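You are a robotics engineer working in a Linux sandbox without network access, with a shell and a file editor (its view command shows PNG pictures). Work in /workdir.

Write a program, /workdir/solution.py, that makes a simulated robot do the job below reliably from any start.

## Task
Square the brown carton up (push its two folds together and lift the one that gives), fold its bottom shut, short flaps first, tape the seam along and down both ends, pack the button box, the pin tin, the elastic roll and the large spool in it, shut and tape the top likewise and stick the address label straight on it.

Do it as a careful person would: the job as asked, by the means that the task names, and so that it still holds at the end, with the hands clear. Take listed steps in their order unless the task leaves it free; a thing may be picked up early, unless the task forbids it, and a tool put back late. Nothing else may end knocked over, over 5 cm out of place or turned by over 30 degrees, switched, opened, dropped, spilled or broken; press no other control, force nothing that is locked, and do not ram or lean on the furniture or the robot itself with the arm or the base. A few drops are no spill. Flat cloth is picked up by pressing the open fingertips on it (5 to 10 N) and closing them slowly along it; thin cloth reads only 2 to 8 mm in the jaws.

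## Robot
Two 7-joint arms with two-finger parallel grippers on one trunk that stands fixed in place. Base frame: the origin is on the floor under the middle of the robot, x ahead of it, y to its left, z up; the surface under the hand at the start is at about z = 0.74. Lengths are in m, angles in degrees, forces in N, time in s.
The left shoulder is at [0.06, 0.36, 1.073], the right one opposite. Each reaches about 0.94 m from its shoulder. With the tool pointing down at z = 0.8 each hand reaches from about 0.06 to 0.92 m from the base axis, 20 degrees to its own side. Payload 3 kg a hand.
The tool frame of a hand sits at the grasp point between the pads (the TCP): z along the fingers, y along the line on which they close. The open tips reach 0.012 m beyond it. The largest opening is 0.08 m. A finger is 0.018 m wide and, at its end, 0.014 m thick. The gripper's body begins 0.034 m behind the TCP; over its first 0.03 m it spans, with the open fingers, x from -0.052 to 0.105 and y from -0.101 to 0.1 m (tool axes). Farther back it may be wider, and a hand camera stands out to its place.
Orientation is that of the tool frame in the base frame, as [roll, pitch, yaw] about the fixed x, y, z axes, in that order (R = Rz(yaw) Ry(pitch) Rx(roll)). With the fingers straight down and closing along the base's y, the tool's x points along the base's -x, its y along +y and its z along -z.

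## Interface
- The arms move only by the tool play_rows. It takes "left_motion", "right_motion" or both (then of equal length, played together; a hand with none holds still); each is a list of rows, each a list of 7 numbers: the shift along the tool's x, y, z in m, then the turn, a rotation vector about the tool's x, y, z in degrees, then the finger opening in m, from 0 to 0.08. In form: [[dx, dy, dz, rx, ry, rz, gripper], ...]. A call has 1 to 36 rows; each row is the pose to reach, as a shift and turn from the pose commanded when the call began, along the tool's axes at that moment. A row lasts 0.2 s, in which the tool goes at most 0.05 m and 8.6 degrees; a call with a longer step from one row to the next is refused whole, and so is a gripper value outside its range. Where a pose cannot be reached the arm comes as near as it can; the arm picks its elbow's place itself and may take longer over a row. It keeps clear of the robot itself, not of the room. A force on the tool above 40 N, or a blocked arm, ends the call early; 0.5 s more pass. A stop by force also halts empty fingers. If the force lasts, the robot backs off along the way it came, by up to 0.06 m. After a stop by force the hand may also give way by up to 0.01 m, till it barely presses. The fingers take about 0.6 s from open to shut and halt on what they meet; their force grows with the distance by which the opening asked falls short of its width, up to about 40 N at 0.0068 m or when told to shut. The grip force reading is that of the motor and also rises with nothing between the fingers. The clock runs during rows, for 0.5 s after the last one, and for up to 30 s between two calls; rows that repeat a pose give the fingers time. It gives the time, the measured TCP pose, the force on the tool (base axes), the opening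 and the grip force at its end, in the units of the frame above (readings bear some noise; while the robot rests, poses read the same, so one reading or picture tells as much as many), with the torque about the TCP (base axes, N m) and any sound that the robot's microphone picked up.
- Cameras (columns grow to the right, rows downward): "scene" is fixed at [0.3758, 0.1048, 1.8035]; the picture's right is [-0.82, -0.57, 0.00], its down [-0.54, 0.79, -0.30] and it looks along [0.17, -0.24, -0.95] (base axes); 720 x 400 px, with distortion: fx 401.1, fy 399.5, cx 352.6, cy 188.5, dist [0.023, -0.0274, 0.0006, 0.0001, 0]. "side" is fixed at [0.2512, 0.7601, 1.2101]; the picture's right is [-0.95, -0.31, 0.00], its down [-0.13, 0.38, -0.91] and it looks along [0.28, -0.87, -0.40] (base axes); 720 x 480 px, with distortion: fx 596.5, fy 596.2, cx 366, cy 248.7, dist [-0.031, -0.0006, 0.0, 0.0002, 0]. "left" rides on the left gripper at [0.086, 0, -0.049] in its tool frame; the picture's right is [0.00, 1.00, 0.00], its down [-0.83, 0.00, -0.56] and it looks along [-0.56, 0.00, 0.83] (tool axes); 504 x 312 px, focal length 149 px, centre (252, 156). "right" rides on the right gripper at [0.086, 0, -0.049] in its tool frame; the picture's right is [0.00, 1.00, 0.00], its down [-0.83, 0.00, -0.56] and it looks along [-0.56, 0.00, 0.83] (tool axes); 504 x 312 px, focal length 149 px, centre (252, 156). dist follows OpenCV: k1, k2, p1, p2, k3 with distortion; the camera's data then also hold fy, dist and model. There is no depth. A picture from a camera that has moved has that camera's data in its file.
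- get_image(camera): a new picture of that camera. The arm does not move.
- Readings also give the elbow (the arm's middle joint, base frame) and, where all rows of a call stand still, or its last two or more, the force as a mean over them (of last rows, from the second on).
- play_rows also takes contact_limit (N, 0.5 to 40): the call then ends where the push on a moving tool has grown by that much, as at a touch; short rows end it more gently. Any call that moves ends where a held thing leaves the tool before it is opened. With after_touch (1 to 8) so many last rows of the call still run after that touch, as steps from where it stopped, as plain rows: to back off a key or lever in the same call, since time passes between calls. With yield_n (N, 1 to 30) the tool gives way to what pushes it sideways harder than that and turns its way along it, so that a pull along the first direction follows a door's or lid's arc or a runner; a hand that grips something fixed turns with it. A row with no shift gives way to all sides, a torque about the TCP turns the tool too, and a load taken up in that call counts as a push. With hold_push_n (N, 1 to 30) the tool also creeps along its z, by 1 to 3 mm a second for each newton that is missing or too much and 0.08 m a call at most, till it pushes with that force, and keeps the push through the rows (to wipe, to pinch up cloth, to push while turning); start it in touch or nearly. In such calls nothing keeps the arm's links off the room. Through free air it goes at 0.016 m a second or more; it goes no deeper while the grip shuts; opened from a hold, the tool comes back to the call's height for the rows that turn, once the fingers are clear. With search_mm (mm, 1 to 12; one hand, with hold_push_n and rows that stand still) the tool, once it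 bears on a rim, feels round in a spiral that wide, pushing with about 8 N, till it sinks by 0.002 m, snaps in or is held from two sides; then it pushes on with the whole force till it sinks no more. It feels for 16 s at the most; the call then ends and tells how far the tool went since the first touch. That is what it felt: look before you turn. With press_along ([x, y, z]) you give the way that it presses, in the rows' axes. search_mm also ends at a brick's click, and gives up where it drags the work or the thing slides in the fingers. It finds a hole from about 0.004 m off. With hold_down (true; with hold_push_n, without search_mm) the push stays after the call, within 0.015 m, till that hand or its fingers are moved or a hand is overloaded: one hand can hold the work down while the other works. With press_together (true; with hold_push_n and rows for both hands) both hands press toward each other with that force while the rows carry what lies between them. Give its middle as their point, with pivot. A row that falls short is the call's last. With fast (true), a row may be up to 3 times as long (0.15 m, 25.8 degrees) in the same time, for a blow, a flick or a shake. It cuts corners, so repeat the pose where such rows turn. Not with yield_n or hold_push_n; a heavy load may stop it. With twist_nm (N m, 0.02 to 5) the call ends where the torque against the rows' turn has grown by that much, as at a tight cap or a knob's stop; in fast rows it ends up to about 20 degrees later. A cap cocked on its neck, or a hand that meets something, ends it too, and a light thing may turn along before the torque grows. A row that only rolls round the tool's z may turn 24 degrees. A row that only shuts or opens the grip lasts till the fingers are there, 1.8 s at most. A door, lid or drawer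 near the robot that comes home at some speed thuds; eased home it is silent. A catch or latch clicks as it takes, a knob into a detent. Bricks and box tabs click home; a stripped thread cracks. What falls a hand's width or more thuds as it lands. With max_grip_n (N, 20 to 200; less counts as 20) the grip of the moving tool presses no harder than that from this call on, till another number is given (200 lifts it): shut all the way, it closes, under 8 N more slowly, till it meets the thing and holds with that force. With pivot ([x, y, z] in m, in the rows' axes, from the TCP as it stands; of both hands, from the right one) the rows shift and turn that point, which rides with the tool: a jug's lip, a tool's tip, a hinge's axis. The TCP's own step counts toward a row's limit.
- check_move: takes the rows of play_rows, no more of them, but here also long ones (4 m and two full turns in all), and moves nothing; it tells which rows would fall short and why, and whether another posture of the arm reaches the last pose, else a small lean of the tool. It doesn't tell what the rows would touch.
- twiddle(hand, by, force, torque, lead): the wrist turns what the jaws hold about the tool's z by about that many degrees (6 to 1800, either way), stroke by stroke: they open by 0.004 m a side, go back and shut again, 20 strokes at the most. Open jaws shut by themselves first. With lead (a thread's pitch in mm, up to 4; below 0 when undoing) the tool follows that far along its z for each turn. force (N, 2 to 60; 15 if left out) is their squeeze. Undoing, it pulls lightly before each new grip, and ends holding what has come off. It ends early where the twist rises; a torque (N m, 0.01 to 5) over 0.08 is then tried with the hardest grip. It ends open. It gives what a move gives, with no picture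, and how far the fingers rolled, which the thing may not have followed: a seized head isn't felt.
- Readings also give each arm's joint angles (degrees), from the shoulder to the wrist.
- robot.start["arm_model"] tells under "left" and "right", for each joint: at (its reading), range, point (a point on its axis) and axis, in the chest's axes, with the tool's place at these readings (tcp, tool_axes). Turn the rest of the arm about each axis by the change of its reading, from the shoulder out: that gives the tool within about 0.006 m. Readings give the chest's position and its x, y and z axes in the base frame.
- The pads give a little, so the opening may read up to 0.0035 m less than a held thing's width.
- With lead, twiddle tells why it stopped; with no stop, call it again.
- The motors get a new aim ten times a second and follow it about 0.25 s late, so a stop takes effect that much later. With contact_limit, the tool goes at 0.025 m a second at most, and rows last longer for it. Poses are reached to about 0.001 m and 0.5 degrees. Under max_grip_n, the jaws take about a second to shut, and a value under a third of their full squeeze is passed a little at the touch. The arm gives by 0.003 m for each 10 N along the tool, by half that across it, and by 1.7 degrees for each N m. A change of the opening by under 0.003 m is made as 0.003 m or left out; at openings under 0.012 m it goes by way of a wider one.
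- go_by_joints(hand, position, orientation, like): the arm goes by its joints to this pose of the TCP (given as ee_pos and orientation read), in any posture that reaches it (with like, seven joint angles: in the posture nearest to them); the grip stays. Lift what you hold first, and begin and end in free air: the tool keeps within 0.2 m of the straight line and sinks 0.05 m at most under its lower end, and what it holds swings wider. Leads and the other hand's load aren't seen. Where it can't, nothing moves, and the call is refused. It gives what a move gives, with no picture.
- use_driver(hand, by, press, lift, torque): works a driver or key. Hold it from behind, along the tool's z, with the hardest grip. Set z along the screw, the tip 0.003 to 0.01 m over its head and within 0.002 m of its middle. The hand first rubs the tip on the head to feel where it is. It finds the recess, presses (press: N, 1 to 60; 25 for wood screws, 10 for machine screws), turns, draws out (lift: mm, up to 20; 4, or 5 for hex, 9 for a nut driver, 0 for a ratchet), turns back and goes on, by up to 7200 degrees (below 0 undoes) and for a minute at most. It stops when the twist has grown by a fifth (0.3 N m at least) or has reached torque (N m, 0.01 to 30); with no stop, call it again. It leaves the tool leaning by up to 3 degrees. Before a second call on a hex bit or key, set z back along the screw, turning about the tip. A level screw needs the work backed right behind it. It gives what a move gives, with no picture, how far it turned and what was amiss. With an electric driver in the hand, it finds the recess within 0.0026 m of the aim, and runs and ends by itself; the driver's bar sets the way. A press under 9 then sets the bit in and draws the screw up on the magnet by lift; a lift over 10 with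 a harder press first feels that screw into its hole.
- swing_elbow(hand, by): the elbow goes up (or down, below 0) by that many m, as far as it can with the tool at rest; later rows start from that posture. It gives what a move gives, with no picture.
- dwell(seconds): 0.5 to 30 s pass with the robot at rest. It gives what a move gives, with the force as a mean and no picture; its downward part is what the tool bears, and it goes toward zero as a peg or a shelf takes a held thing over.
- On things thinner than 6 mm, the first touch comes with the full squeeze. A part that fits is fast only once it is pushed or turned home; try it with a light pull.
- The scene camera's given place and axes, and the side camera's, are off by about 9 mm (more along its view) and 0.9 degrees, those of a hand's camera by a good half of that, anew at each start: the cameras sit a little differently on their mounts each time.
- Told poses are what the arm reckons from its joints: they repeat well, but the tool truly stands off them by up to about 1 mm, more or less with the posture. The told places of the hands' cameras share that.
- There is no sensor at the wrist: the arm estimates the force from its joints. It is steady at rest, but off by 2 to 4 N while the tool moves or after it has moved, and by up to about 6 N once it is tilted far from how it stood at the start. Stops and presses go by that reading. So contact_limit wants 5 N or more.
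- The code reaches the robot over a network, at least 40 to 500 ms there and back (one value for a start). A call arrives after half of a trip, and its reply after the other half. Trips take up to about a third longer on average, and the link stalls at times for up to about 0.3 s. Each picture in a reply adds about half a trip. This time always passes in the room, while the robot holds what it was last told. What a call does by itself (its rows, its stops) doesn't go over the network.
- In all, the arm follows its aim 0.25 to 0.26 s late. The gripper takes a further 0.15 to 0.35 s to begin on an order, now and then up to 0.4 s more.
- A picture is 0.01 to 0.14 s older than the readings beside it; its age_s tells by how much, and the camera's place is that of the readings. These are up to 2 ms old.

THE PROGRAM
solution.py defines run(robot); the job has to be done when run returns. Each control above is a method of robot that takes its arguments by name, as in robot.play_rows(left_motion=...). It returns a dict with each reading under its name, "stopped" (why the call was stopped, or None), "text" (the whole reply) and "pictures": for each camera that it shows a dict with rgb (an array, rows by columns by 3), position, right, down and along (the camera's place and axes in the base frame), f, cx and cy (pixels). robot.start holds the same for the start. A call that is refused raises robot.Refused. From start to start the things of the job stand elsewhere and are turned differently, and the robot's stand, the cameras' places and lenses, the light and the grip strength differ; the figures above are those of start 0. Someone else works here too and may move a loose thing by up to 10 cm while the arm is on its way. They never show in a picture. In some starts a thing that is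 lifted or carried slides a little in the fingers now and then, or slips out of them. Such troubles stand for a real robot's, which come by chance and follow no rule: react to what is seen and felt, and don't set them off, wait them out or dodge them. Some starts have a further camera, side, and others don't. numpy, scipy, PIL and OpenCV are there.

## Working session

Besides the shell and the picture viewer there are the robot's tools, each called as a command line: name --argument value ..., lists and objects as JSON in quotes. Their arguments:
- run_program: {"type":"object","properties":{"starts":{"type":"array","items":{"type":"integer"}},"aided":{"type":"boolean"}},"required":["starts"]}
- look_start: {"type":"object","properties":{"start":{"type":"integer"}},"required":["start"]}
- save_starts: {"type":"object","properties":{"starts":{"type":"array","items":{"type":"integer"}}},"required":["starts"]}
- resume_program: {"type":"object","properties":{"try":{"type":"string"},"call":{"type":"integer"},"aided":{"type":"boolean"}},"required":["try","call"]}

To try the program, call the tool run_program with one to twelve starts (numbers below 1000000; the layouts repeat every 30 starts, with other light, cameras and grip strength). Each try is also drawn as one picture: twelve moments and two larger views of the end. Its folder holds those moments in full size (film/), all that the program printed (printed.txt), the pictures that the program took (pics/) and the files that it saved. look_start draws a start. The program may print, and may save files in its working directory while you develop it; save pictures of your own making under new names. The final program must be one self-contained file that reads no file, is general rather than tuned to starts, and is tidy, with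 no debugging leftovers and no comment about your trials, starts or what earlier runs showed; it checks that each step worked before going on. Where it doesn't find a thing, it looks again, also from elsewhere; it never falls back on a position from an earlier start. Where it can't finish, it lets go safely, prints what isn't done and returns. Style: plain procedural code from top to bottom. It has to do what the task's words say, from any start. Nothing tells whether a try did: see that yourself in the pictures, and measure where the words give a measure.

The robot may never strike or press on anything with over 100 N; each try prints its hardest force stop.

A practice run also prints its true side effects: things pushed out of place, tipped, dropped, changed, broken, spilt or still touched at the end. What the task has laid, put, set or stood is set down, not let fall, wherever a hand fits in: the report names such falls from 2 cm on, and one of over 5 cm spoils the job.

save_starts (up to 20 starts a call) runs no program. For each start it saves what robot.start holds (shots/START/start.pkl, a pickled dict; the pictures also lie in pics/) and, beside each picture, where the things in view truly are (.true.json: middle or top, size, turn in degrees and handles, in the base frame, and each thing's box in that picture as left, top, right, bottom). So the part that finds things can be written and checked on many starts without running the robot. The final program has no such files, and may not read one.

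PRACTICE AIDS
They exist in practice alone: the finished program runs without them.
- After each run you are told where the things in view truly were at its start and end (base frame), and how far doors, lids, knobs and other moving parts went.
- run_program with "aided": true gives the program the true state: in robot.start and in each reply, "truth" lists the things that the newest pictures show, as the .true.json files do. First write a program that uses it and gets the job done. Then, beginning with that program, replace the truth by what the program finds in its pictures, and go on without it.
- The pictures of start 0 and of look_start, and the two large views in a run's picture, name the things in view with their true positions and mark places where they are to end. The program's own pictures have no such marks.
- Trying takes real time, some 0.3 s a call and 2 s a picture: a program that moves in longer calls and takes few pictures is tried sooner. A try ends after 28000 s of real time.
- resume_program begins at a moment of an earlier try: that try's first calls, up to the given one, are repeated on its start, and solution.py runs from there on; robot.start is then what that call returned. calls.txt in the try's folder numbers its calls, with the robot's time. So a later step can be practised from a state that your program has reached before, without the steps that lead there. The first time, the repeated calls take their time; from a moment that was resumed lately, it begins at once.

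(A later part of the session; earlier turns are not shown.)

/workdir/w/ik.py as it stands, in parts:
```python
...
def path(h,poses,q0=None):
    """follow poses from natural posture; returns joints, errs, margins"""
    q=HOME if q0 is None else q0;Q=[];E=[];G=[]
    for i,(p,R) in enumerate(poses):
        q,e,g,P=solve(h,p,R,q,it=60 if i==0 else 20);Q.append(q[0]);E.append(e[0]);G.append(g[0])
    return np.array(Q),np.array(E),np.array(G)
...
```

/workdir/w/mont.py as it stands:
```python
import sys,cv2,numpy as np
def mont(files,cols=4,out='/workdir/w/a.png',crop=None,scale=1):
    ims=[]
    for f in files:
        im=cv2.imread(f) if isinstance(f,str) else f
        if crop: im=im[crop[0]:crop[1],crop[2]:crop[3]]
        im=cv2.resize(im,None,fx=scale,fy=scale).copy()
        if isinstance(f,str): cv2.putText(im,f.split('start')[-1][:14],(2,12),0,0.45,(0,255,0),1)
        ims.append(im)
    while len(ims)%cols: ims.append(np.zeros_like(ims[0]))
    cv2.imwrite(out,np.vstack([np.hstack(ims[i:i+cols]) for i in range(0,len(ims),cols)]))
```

View /workdir/w/a.png

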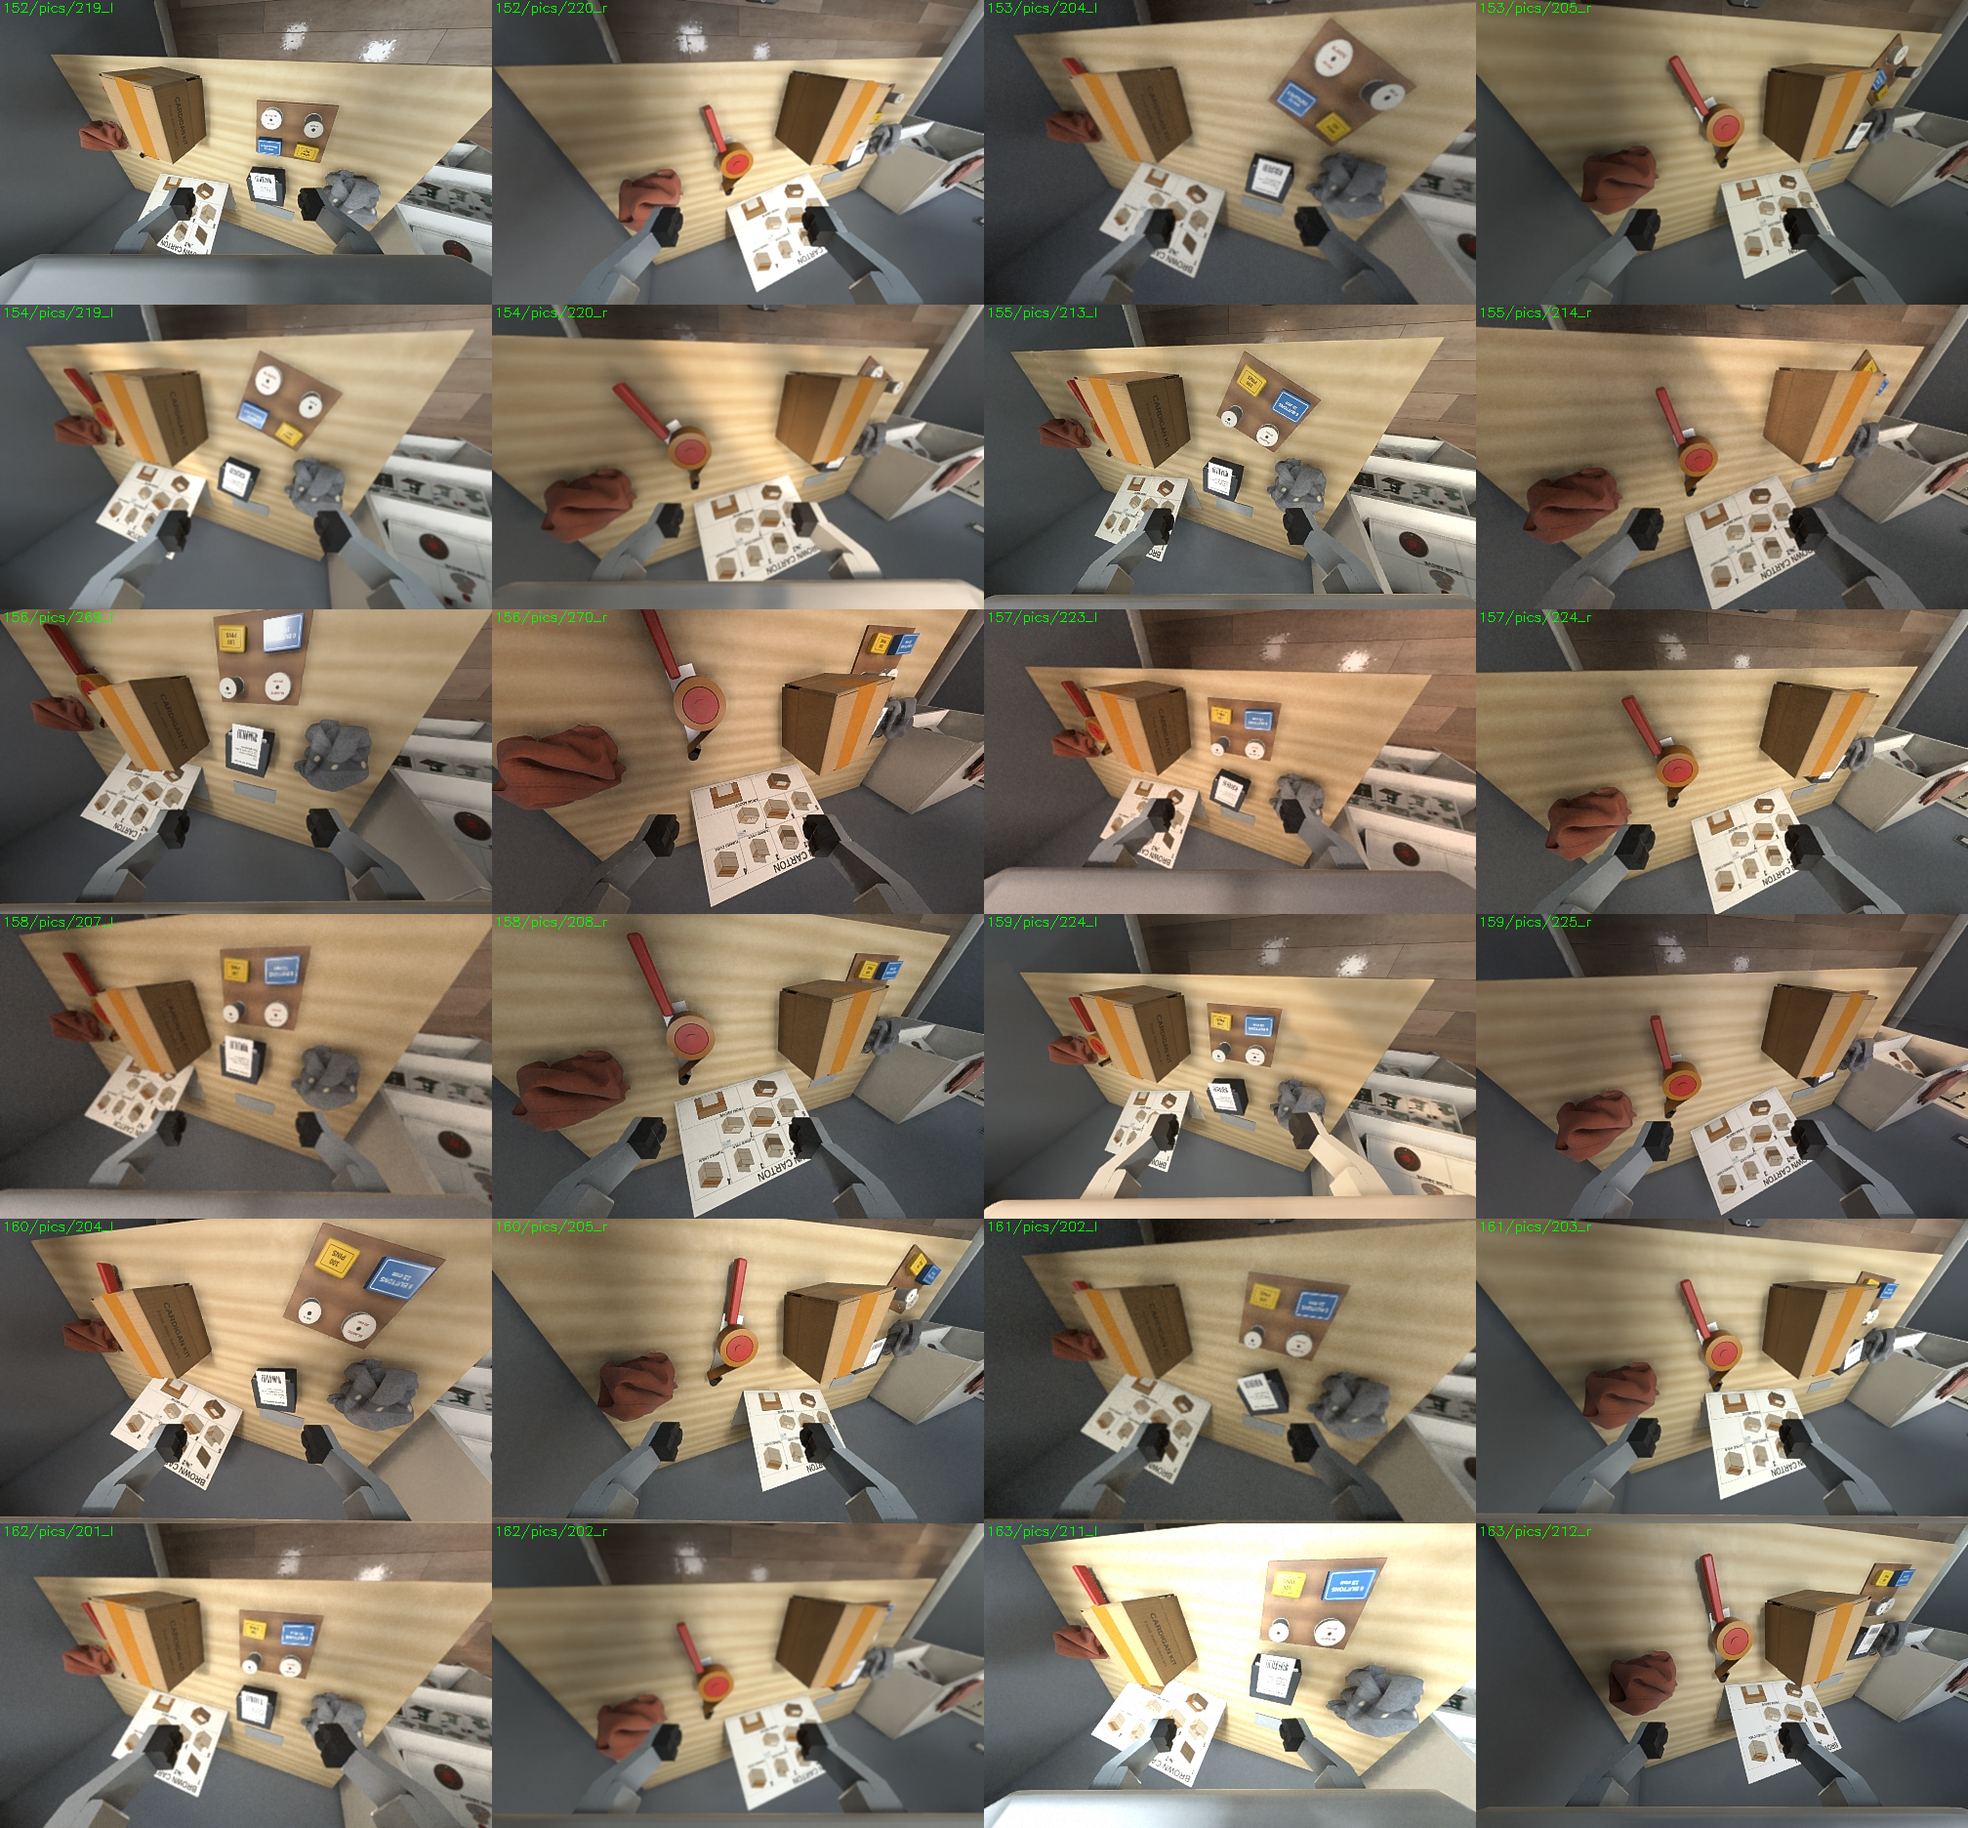

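```bash
cd /workdir; python - <<'E'
import sys,glob,cv2,numpy as np
sys.path.insert(0,'w')
from mont import mont
d='runs/115_start163/pics/'
ims=[]
for f,c in (('211_left',(50,210,70,270)),('212_right',(50,210,240,440)),('234_left',(40,200,60,260)),('235_right',(40,200,240,440)),('245_left',(40,200,60,260)),('246_right',(40,200,240,440))):
    im=cv2.imread(d+f+'.png')[c[0]:c[1],c[2]:c[3]]
    ims.append(cv2.resize(im,None,fx=3,fy=3,interpolation=cv2.INTER_CUBIC))
mont(ims,cols=2,out='w/a.png')
E
sed -n 160,211p runs/115_start163/calls.txt | cut -c1-220; for s in 152 153 154 155 156 157 158 159 160 161 162 163; do tail -1 runs/115_start$s/calls.txt | cut -c1-100; done
```

```text
160 372.7 s play_rows
161 374.1 s play_rows
162 375.3 s play_rows
163 376.9 s play_rows
164 380.4 s play_rows
165 384.2 s play_rows
166 388.2 s play_rows
167 392.3 s play_rows
168 395.5 s play_rows
169 397.8 s play_rows
170 399.7 s play_rows
171 402.9 s play_rows
172 405.7 s go_by_joints
173 407.4 s go_by_joints
174 407.7 s get_image
175 408.4 s get_image
176 413.6 s play_rows
177 415.0 s play_rows
178 417.0 s play_rows
179 418.3 s play_rows
180 423.4 s play_rows
181 425.1 s play_rows
182 427.0 s play_rows
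183 428.7 s play_rows
184 434.3 s play_rows
185 435.5 s play_rows
186 437.5 s play_rows
187 438.9 s play_rows
188 443.8 s play_rows
189 445.4 s play_rows
190 447.3 s play_rows
191 449.0 s play_rows
192 452.2 s play_rows
193 454.6 s go_by_joints
194 457.4 s go_by_joints
195 457.8 s get_image
196 458.4 s get_image
197 463.4 s play_rows
198 464.9 s play_rows
199 473.0 s play_rows
200 474.6 s play_rows
201 478.7 s play_rows
202 481.4 s play_rows
203 484.4 s go_by_joints
204 487.4 s go_by_joints
205 487.7 s get_image
206 488.3 s get_image
207 491.9 s go_by_joints
208 493.0 s play_rows
209 493.4 s get_image
210 495.3 s play_rows
211 495.7 s get_image
545 1064.3 s get_image
478 1091.6 s get_image
503 1006.4 s get_image
495 991.5 s get_image
529 1219.6 s get_image
491 1055.4 s get_image
480 966.5 s get_image
525 1188.3 s get_image
498 1022.6 s get_image
500 1014.5 s get_image
480 955.4 s get_image
480 1107.4 s get_image
```

View /workdir/w/a.png

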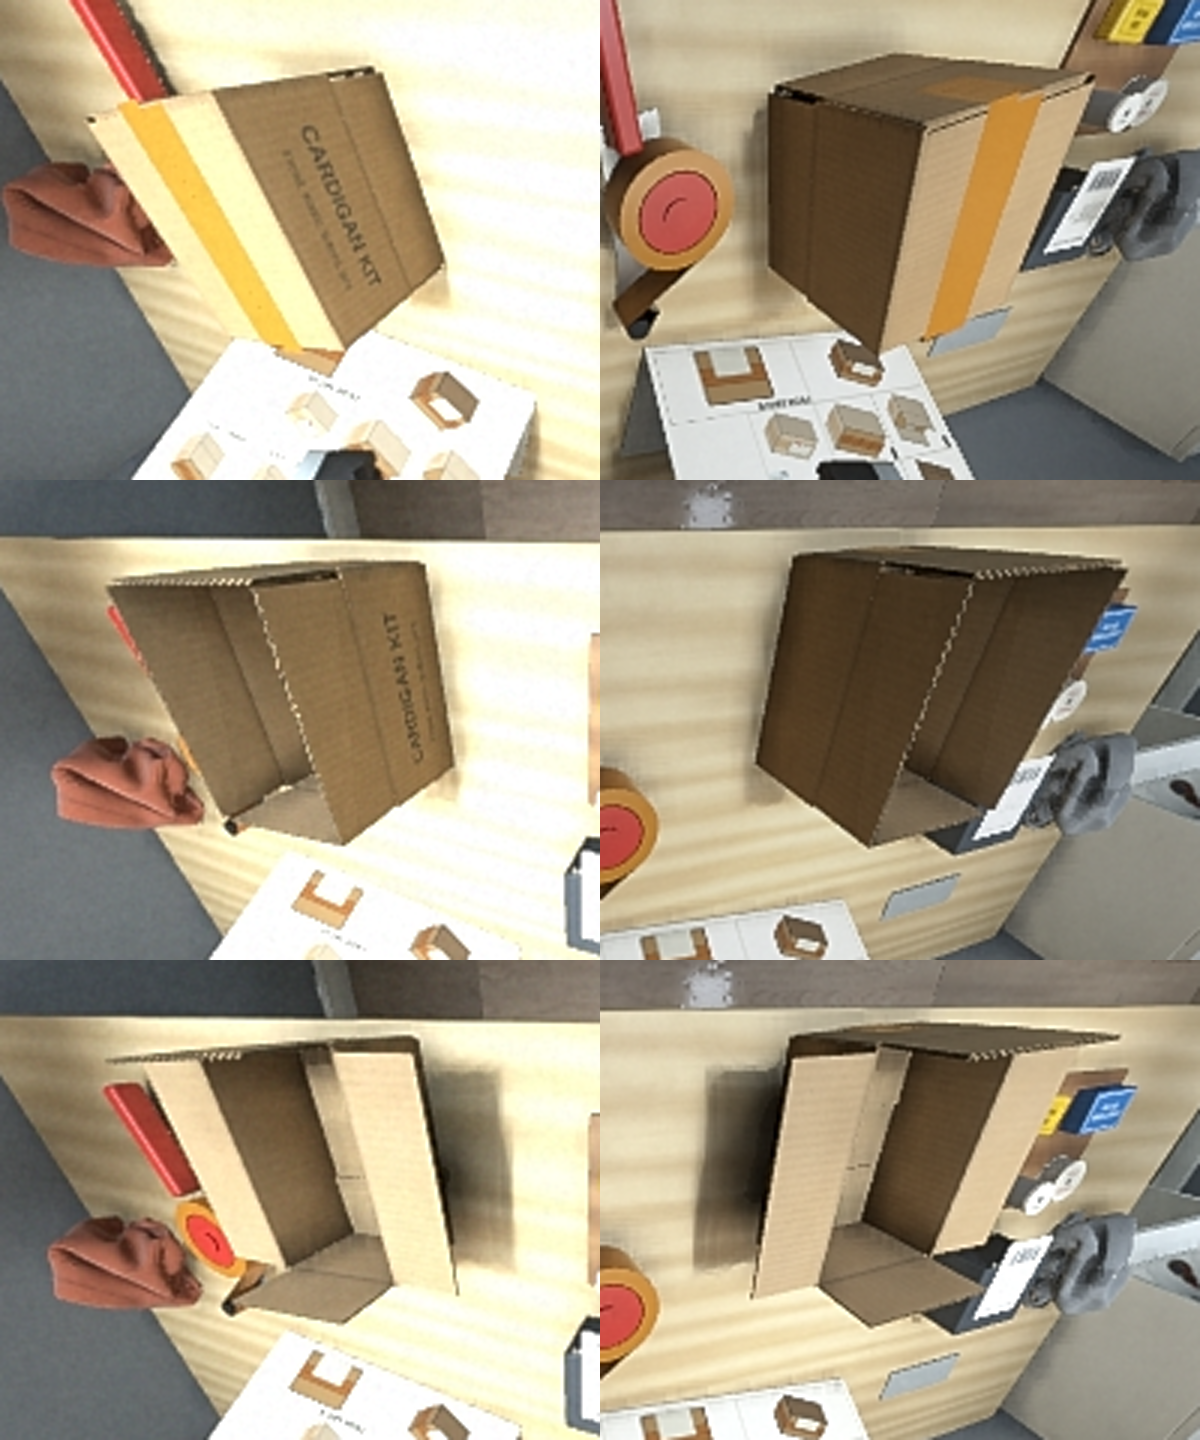

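run_program --starts '[164,165,166,167,168,169,170,171,172,173,174,175]'

```text
start 164: the program ran to its end; ended at 1075 s after 495 calls; force stops 0; side effects: button box was let fall 4 cm into its place; pin tin was let fall 4 cm into its place; elastic roll was let fall 4 cm into its place; picture: runs/116_start164/film.png
truly, at the start (base frame, m): brown carton middle [0.591, -0.238, 0.742], turned -26.0 degrees; button box middle [0.584, 0.124, 0.76], turned 180.0 degrees; brown carton inside top [0.571, -0.278, 0.813], turned -26.0 degrees; pin tin middle [0.48, 0.13, 0.758], turned 172.0 degrees; elastic roll middle [0.579, 0.036, 0.76], turned 177.0 degrees; large spool middle [0.475, 0.042, 0.776], turned 177.0 degrees; address label middle [0.704, -0.02, 0.815], turned -88.0 degrees; brown carton left bottom flap middle [0.528, -0.299, 0.748], turned to 0.0 degrees (shut 90.0, open 0.0); grey cardigan middle [0.745, 0.209, 0.768], its own corners (two of the hem, then the upper outer ends) [[0.753, 0.283, 0.743], [0.815, 0.13, 0.743], [0.744, 0.155, 0.745], [0.688, 0.211, 0.742]], the middle of its top edge [0.803, 0.237, 0.742], 16% lying open; brown carton front bottom flap middle [0.553, -0.316, 0.742], turned to 0.1 degrees (shut 90.0, open 0.0); label feeder middle [0.73, -0.019, 0.777], turned -88.0 degrees; brown carton left wall middle [0.564, -0.225, 0.748], turned to 2.0 degrees (shut 90.0, open 0.0); notions board middle [0.529, 0.083, 0.744], turned 177.0 degrees; brown carton back bottom flap middle [0.679, -0.377, 0.751], turned to 0.0 degrees (shut 90.0, open 0.0); brown carton left top flap middle [0.6, -0.151, 0.748], turned to 0.0 degrees (shut 90.0, open 0.0); brown carton front top flap middle [0.629, -0.16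, 0.742], turned to 0.0 degrees (shut 90.0, open 0.0)
truly, at the end (base frame, m): brown carton middle [0.578, -0.15, 0.792], turned 4.0 degrees; button box middle [0.646, -0.203, 0.759], turned -176.0 degrees; brown carton inside top [0.584, -0.221, 0.748], turned 4.0 degrees; pin tin middle [0.523, -0.218, 0.757], turned -176.0 degrees; elastic roll middle [0.585, -0.247, 0.755], turned 95.0 degrees; large spool middle [0.581, -0.2, 0.771], turned -131.0 degrees; address label middle [0.594, -0.22, 0.845], turned -85.0 degrees; notions board middle [0.529, 0.083, 0.744], turned 177.0 degrees; red tape gun middle [0.634, -0.661, 0.769], turned 16.0 degrees; grey cardigan middle [0.745, 0.209, 0.768], its own corners (two of the hem, then the upper outer ends) [[0.753, 0.283, 0.743], [0.815, 0.13, 0.743], [0.744, 0.155, 0.745], [0.688, 0.211, 0.742]], the middle of its top edge [0.803, 0.237, 0.742], 16% lying open; label feeder middle [0.731, -0.019, 0.777], turned -87.0 degrees; brown carton front top flap middle [0.581, -0.185, 0.843], turned to 90.3 degrees (shut 90.0, open 0.0); brown carton back top flap middle [0.59, -0.257, 0.843], turned to 90.2 degrees (shut 90.0, open 0.0); brown carton back wall middle [0.593, -0.293, 0.792], turned to 91.5 degrees (shut 90.0, open 0.0); brown carton left top flap middle [0.519, -0.225, 0.839], turned to 90.0 degrees (shut 90.0, open 0.0); brown carton right top flap middle [0.651, -0.217, 0.839], turned to 90.0 degrees (shut 90.0, open 0.0)
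truly, parts that move: brown carton left bottom flap turns from 90 (shut) to 0 (open) degrees: 0 at the start, 0 to 153.6 on the way, 89.7 at the end; brown carton front bottom flap turns from 90 (shut) to 0 (open) degrees: 0.1 at the start, 0.1 to 90.4 on the way, 90 at the end; brown carton left wall turns from 90 (shut) to 0 (open) degrees: 2 at the start, 2 to 134.5 on the way, 88.5 at the end; brown carton back bottom flap turns from 90 (shut) to 0 (open) degrees: 0 at the start, -0.4 to 90.4 on the way, 90 at the end; brown carton left top flap turns from 90 (shut) to 0 (open) degrees: 0 at the start, 0 to 148.4 on the way, 90 at the end; brown carton front top flap turns from 90 (shut) to 0 (open) degrees: 0 at the start, -153.7 to 90.4 on the way, 90.3 at the end; brown carton back wall turns from 90 (shut) to 0 (open) degrees: 178 at the start, 45.5 to 178 on the way, 91.5 at the end; brown carton back top flap turns from 90 (shut) to 0 (open) degrees: -0 at the start, -148.4 to 90.4 on the way, 90.2 at the end

start 165: the program ran to its end; ended at 205 s after 87 calls; force stops 1, the hardest at 43 N; side effects: none; picture: runs/116_start165/film.png
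truly, at the start (base frame, m): brown carton middle [0.63, -0.15, 0.742], turned -90.0 degrees; button box middle [0.546, 0.152, 0.76], turned -87.0 degrees; brown carton inside top [0.585, -0.15, 0.813], turned -90.0 degrees; pin tin middle [0.546, 0.048, 0.758], turned -95.0 degrees; elastic roll middle [0.634, 0.152, 0.76], turned -90.0 degrees; large spool middle [0.634, 0.048, 0.776], turned -90.0 degrees; address label middle [0.769, 0.07, 0.815], turned -90.0 degrees; brown carton back bottom flap middle [0.544, -0.29, 0.751], turned to 0.0 degrees (shut 90.0, open 0.0); brown carton right bottom flap middle [0.548, -0.32, 0.744], turned to -0.0 degrees (shut 90.0, open 0.0); notions board middle [0.59, 0.1, 0.744], turned -90.0 degrees; brown carton back wall middle [0.63, -0.29, 0.751], turned to 178.0 degrees (shut 90.0, open 0.0); brown carton right wall middle [0.63, -0.32, 0.744], turned to 2.0 degrees (shut 90.0, open 0.0); brown carton front bottom flap middle [0.544, -0.15, 0.742], turned to 0.0 degrees (shut 90.0, open 0.0); brown carton left bottom flap middle [0.548, -0.12, 0.748], turned to 0.0 degrees (shut 90.0, open 0.0); brown carton left wall middle [0.63, -0.12, 0.748], turned to 2.0 degrees (shut 90.0, open 0.0); brown carton back top flap middle [0.716, -0.29, 0.751], turned to 0.0 degrees (shut 90.0, open 0.0)
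truly, at the end (base frame, m): brown carton middle [0.541, -0.272, 0.742], turned -95.0 degrees; button box middle [0.546, 0.152, 0.76], turned -87.0 degrees; brown carton inside top [0.496, -0.267, 0.813], turned -95.0 degrees; pin tin middle [0.546, 0.048, 0.758], turned -95.0 degrees; elastic roll middle [0.634, 0.152, 0.76], turned -90.0 degrees; large spool middle [0.634, 0.048, 0.776], turned -90.0 degrees; address label middle [0.769, 0.07, 0.815], turned -90.0 degrees; notions board middle [0.59, 0.1, 0.744], turned -90.0 degrees; red tape gun middle [0.66, -0.52, 0.769], turned 10.0 degrees; brown carton right wall middle [0.525, -0.441, 0.744], turned to 2.0 degrees (shut 90.0, open 0.0); brown carton right bottom flap middle [0.443, -0.433, 0.744], turned to 0.4 degrees (shut 90.0, open 0.0); brown carton back wall middle [0.528, -0.411, 0.751], turned to 178.0 degrees (shut 90.0, open 0.0); brown carton right top flap middle [0.607, -0.449, 0.745], turned to 1.2 degrees (shut 90.0, open 0.0); brown carton back bottom flap middle [0.442, -0.403, 0.751], turned to -0.0 degrees (shut 90.0, open 0.0); brown carton back top flap middle [0.614, -0.419, 0.751], turned to -1.2 degrees (shut 90.0, open 0.0); label feeder middle [0.795, 0.07, 0.777], turned -90.0 degrees
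truly, parts that move: brown carton back bottom flap turns from 90 (shut) to 0 (open) degrees: 0 at the start, 0 to 0 on the way, -0 at the end; brown carton right bottom flap turns from 90 (shut) to 0 (open) degrees: -0 at the start, -0 to 0.4 on the way, 0.4 at the end; brown carton back wall turns from 90 (shut) to 0 (open) degrees: 178 at the start, 177.9 to 178 on the way, 178 at the end; brown carton right wall turns from 90 (shut) to 0 (open) degrees: 2 at the start, 2 to 2.2 on the way, 2 at the end; brown carton front bottom flap turns from 90 (shut) to 0 (open) degrees: 0 at the start, 0 to 1 on the way, 0.9 at the end; brown carton left bottom flap turns from 90 (shut) to 0 (open) degrees: 0 at the start, -0.7 to 0 on the way, -0.6 at the end; brown carton left wall turns from 90 (shut) to 0 (open) degrees: 2 at the start, 2 to 2.2 on the way, 2 at the end; brown carton back top flap turns from 90 (shut) to 0 (open) degrees: 0 at the start, -1.3 to 0 on the way, -1.2 at the end
Stopped: the carton does not stay square. Not done: squaring the carton up, turning it bottom up, folding its bottom shut, taping its bottom, turning it upright, packing, standing its flaps up, folding its top shut, taping its top, labelling.

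start 166: the program ran to its end; ended at 1103 s after 532 calls; force stops 0; side effects: button box was let fall 3 cm into its place; pin tin was let fall 4 cm into its place; elastic roll was let fall 2 cm into its place; picture: runs/116_start166/film.png
truly, at the start (base frame, m): brown carton middle [0.622, -0.071, 0.742], turned -116.0 degrees; button box middle [0.612, 0.222, 0.76], turned 171.0 degrees; brown carton inside top [0.582, -0.051, 0.813], turned -116.0 degrees; pin tin middle [0.511, 0.244, 0.758], turned 163.0 degrees; elastic roll middle [0.593, 0.136, 0.76], turned 168.0 degrees; large spool middle [0.492, 0.159, 0.776], turned 168.0 degrees; address label middle [0.725, 0.176, 0.815], turned -95.0 degrees; brown carton back wall middle [0.561, -0.197, 0.751], turned to 178.0 degrees (shut 90.0, open 0.0); brown carton left wall middle [0.635, -0.043, 0.748], turned to 2.0 degrees (shut 90.0, open 0.0); brown carton front top flap middle [0.699, -0.108, 0.742], turned to 0.0 degrees (shut 90.0, open 0.0); brown carton back top flap middle [0.639, -0.234, 0.751], turned to 0.0 degrees (shut 90.0, open 0.0); brown carton left top flap middle [0.709, -0.079, 0.748], turned to 0.0 degrees (shut 90.0, open 0.0); brown carton front bottom flap middle [0.544, -0.033, 0.742], turned to 0.0 degrees (shut 90.0, open 0.0); brown carton back bottom flap middle [0.483, -0.159, 0.751], turned to 0.0 degrees (shut 90.0, open 0.0); brown carton left bottom flap middle [0.561, -0.008, 0.748], turned to 0.0 degrees (shut 90.0, open 0.0); grey cardigan middle [0.745, 0.409, 0.768], its own corners (two of the hem, then the upper outer ends) [[0.753, 0.483, 0.743], [0.815, 0.33, 0.743], [0.744, 0.355, 0.745], [0.688, 0.411, 0.742]], the middle of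 its top edge [0.802, 0.437, 0.742], 16% lying open
truly, at the end (base frame, m): brown carton middle [0.57, -0.14, 0.792], turned 6.0 degrees; button box middle [0.635, -0.164, 0.759], turned -175.0 degrees; brown carton inside top [0.578, -0.212, 0.748], turned 6.0 degrees; pin tin middle [0.523, -0.204, 0.757], turned -174.0 degrees; elastic roll middle [0.58, -0.24, 0.755], turned 128.0 degrees; large spool middle [0.577, -0.188, 0.771], turned 165.0 degrees; address label middle [0.579, -0.214, 0.845], turned -82.0 degrees; notions board middle [0.552, 0.19, 0.744], turned 168.0 degrees; red tape gun middle [0.627, -0.416, 0.769], turned 10.0 degrees; orange shorts middle [0.725, -0.644, 0.782], its own corners (two of the hem, then the upper outer ends) [[0.677, -0.617, 0.741], [0.712, -0.701, 0.741], [0.763, -0.669, 0.744], [0.762, -0.619, 0.741]], the middle of its top edge [0.799, -0.625, 0.742], 19% lying open; label feeder middle [0.751, 0.174, 0.777], turned -95.0 degrees; brown carton front top flap middle [0.574, -0.176, 0.843], turned to 90.3 degrees (shut 90.0, open 0.0); brown carton back top flap middle [0.586, -0.247, 0.843], turned to 90.2 degrees (shut 90.0, open 0.0); brown carton back wall middle [0.59, -0.282, 0.792], turned to 91.9 degrees (shut 90.0, open 0.0); brown carton left top flap middle [0.514, -0.218, 0.839], turned to 90.0 degrees (shut 90.0, open 0.0); brown carton right top flap middle [0.646, -0.205, 0.839], turned to 90.0 degrees (shut 90.0, open 0.0)
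truly, parts that move: brown carton back wall turns from 90 (shut) to 0 (open) degrees: 178 at the start, 45 to 178 on the way, 91.9 at the end; brown carton left wall turns from 90 (shut) to 0 (open) degrees: 2 at the start, 2 to 135 on the way, 88.1 at the end; brown carton front top flap turns from 90 (shut) to 0 (open) degrees: 0 at the start, -150.9 to 90.3 on the way, 90.3 at the end; brown carton back top flap turns from 90 (shut) to 0 (open) degrees: 0 at the start, -151.3 to 90.4 on the way, 90.2 at the end; brown carton left top flap turns from 90 (shut) to 0 (open) degrees: 0 at the start, 0 to 146.3 on the way, 90 at the end; brown carton front bottom flap turns from 90 (shut) to 0 (open) degrees: 0 at the start, 0 to 90.4 on the way, 90 at the end; brown carton back bottom flap turns from 90 (shut) to 0 (open) degrees: 0 at the start, -1.2 to 90.4 on the way, 90 at the end; brown carton left bottom flap turns from 90 (shut) to 0 (open) degrees: 0 at the start, 0 to 158.4 on the way, 89.7 at the end

start 167: the program ran to its end; ended at 1106 s after 531 calls; force stops 1, the hardest at 40 N; side effects: button box was let fall 4 cm into its place; pin tin was let fall 4 cm into its place; elastic roll was let fall 3 cm into its place; picture: runs/116_start167/film.png
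truly, at the start (base frame, m): brown carton middle [0.6, -0.191, 0.742], turned -111.0 degrees; button box middle [0.505, 0.238, 0.76], turned -110.0 degrees; brown carton inside top [0.558, -0.175, 0.813], turned -111.0 degrees; pin tin middle [0.465, 0.142, 0.758], turned -118.0 degrees; elastic roll middle [0.587, 0.204, 0.76], turned -113.0 degrees; large spool middle [0.546, 0.108, 0.776], turned -113.0 degrees; address label middle [0.708, 0.047, 0.815], turned -108.0 degrees; brown carton back bottom flap middle [0.469, -0.291, 0.751], turned to 0.0 degrees (shut 90.0, open 0.0); brown carton back wall middle [0.549, -0.322, 0.751], turned to 178.0 degrees (shut 90.0, open 0.0); brown carton right bottom flap middle [0.461, -0.32, 0.744], turned to -0.0 degrees (shut 90.0, open 0.0); brown carton front bottom flap middle [0.519, -0.16, 0.742], turned to 0.0 degrees (shut 90.0, open 0.0); brown carton left bottom flap middle [0.533, -0.134, 0.748], turned to 0.0 degrees (shut 90.0, open 0.0); brown carton back top flap middle [0.63, -0.353, 0.751], turned to 0.0 degrees (shut 90.0, open 0.0); brown carton left wall middle [0.61, -0.163, 0.748], turned to 2.0 degrees (shut 90.0, open 0.0); grey cardigan middle [0.745, 0.309, 0.768], its own corners (two of the hem, then the upper outer ends) [[0.753, 0.383, 0.743], [0.815, 0.23, 0.743], [0.744, 0.255, 0.745], [0.688, 0.311, 0.742]], the middle of its top edge [0.802, 0.337, 0.742], 16% lying open; notions board middle [0.526, 0.173, 0.744], turned -113.0 degrees
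truly, at the end (base frame, m): brown carton middle [0.547, -0.166, 0.792], turned 16.0 degrees; button box middle [0.621, -0.211, 0.759], turned 18.0 degrees; brown carton inside top [0.566, -0.235, 0.748], turned 16.0 degrees; pin tin middle [0.506, -0.239, 0.757], turned -163.0 degrees; elastic roll middle [0.572, -0.26, 0.755], turned -100.0 degrees; large spool middle [0.558, -0.213, 0.771], turned -90.0 degrees; address label middle [0.575, -0.236, 0.845], turned -74.0 degrees; red tape gun middle [0.616, -0.545, 0.769], turned 13.0 degrees; notions board middle [0.526, 0.173, 0.744], turned -113.0 degrees; label feeder middle [0.734, 0.038, 0.777], turned -107.0 degrees; brown carton front top flap middle [0.556, -0.2, 0.843], turned to 90.3 degrees (shut 90.0, open 0.0); brown carton back top flap middle [0.579, -0.269, 0.843], turned to 90.2 degrees (shut 90.0, open 0.0); orange shorts middle [0.725, -0.744, 0.782], its own corners (two of the hem, then the upper outer ends) [[0.677, -0.717, 0.741], [0.712, -0.801, 0.741], [0.763, -0.769, 0.744], [0.762, -0.719, 0.741]], the middle of its top edge [0.799, -0.725, 0.742], 19% lying open; brown carton back wall middle [0.589, -0.303, 0.792], turned to 91.2 degrees (shut 90.0, open 0.0); brown carton left top flap middle [0.504, -0.252, 0.839], turned to 90.0 degrees (shut 90.0, open 0.0); brown carton right top flap middle [0.632, -0.217, 0.839], turned to 90.0 degrees (shut 90.0, open 0.0)
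truly, parts that move: brown carton back bottom flap turns from 90 (shut) to 0 (open) degrees: 0 at the start, 0 to 90.4 on the way, 90 at the end; brown carton back wall turns from 90 (shut) to 0 (open) degrees: 178 at the start, 45 to 178 on the way, 91.2 at the end; brown carton right bottom flap turns from 90 (shut) to 0 (open) degrees: -0 at the start, -0 to 149.7 on the way, 89.7 at the end; brown carton front bottom flap turns from 90 (shut) to 0 (open) degrees: 0 at the start, -0.2 to 90.4 on the way, 90 at the end; brown carton left bottom flap turns from 90 (shut) to 0 (open) degrees: 0 at the start, 0 to 151.9 on the way, 89.7 at the end; brown carton back top flap turns from 90 (shut) to 0 (open) degrees: 0 at the start, -154.1 to 90.4 on the way, 90.2 at the end; brown carton left wall turns from 90 (shut) to 0 (open) degrees: 2 at the start, 2 to 135 on the way, 88.8 at the end; brown carton front top flap turns from 90 (shut) to 0 (open) degrees: 0 at the start, -150.4 to 90.4 on the way, 90.3 at the end

start 168: the program ran to its end; ended at 1025 s after 482 calls; force stops 0; side effects: button box was let fall 4 cm into its place; pin tin was let fall 3 cm into its place; picture: runs/116_start168/film.png
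truly, at the start (base frame, m): brown carton middle [0.671, -0.059, 0.742], turned -85.0 degrees; button box middle [0.61, 0.269, 0.76], turned -176.0 degrees; brown carton inside top [0.627, -0.064, 0.813], turned -85.0 degrees; pin tin middle [0.506, 0.267, 0.758], turned 176.0 degrees; elastic roll middle [0.611, 0.181, 0.76], turned -179.0 degrees; large spool middle [0.507, 0.179, 0.776], turned -179.0 degrees; address label middle [0.804, 0.122, 0.815], turned -68.0 degrees; brown carton back bottom flap middle [0.598, -0.207, 0.751], turned to 0.0 degrees (shut 90.0, open 0.0); brown carton front bottom flap middle [0.585, -0.068, 0.742], turned to 0.0 degrees (shut 90.0, open 0.0); brown carton left bottom flap middle [0.586, -0.037, 0.748], turned to 0.0 degrees (shut 90.0, open 0.0); brown carton back wall middle [0.684, -0.199, 0.751], turned to 178.0 degrees (shut 90.0, open 0.0); brown carton left wall middle [0.668, -0.029, 0.748], turned to 2.0 degrees (shut 90.0, open 0.0); notions board middle [0.558, 0.224, 0.744], turned -179.0 degrees; brown carton back top flap middle [0.77, -0.191, 0.751], turned to 0.0 degrees (shut 90.0, open 0.0); brown carton left top flap middle [0.75, -0.022, 0.748], turned to 0.0 degrees (shut 90.0, open 0.0); brown carton front top flap middle [0.757, -0.051, 0.742], turned to 0.0 degrees (shut 90.0, open 0.0)
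truly, at the end (base frame, m): brown carton middle [0.606, -0.143, 0.792], turned 1.0 degrees; button box middle [0.67, -0.198, 0.759], turned 180.0 degrees; brown carton inside top [0.606, -0.215, 0.748], turned 1.0 degrees; pin tin middle [0.551, -0.2, 0.757], turned 179.0 degrees; elastic roll middle [0.609, -0.246, 0.755], turned 175.0 degrees; large spool middle [0.609, -0.19, 0.771], turned -176.0 degrees; address label middle [0.617, -0.216, 0.845], turned -88.0 degrees; notions board middle [0.558, 0.224, 0.744], turned -179.0 degrees; red tape gun middle [0.686, -0.482, 0.769], turned 23.0 degrees; brown carton front top flap middle [0.606, -0.179, 0.843], turned to 90.3 degrees (shut 90.0, open 0.0); brown carton back top flap middle [0.61, -0.251, 0.843], turned to 90.2 degrees (shut 90.0, open 0.0); orange shorts middle [0.775, -0.694, 0.782], its own corners (two of the hem, then the upper outer ends) [[0.727, -0.667, 0.741], [0.762, -0.751, 0.741], [0.813, -0.719, 0.744], [0.812, -0.669, 0.741]], the middle of its top edge [0.849, -0.675, 0.742], 19% lying open; brown carton back wall middle [0.611, -0.287, 0.792], turned to 91.6 degrees (shut 90.0, open 0.0); label feeder middle [0.829, 0.131, 0.777], turned -68.0 degrees; brown carton left top flap middle [0.542, -0.215, 0.839], turned to 89.9 degrees (shut 90.0, open 0.0); brown carton right top flap middle [0.674, -0.215, 0.839], turned to 89.9 degrees (shut 90.0, open 0.0)
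truly, parts that move: brown carton back bottom flap turns from 90 (shut) to 0 (open) degrees: 0 at the start, -0.5 to 90.4 on the way, 90 at the end; brown carton front bottom flap turns from 90 (shut) to 0 (open) degrees: 0 at the start, 0 to 90.4 on the way, 90 at the end; brown carton left bottom flap turns from 90 (shut) to 0 (open) degrees: 0 at the start, 0 to 149 on the way, 89.7 at the end; brown carton back wall turns from 90 (shut) to 0 (open) degrees: 178 at the start, 45 to 178 on the way, 91.6 at the end; brown carton left wall turns from 90 (shut) to 0 (open) degrees: 2 at the start, 2 to 135 on the way, 88.4 at the end; brown carton back top flap turns from 90 (shut) to 0 (open) degrees: 0 at the start, -148.5 to 90.4 on the way, 90.2 at the end; brown carton left top flap turns from 90 (shut) to 0 (open) degrees: 0 at the start, 0 to 145.3 on the way, 89.9 at the end; brown carton front top flap turns from 90 (shut) to 0 (open) degrees: 0 at the start, -153.2 to 90.4 on the way, 90.3 at the end

start 169: the program ran to its end; ended at 1025 s after 488 calls; force stops 0; side effects: button box was let fall 4 cm into its place; pin tin was let fall 4 cm into its place; elastic roll was let fall 3 cm into its place; picture: runs/116_start169/film.png
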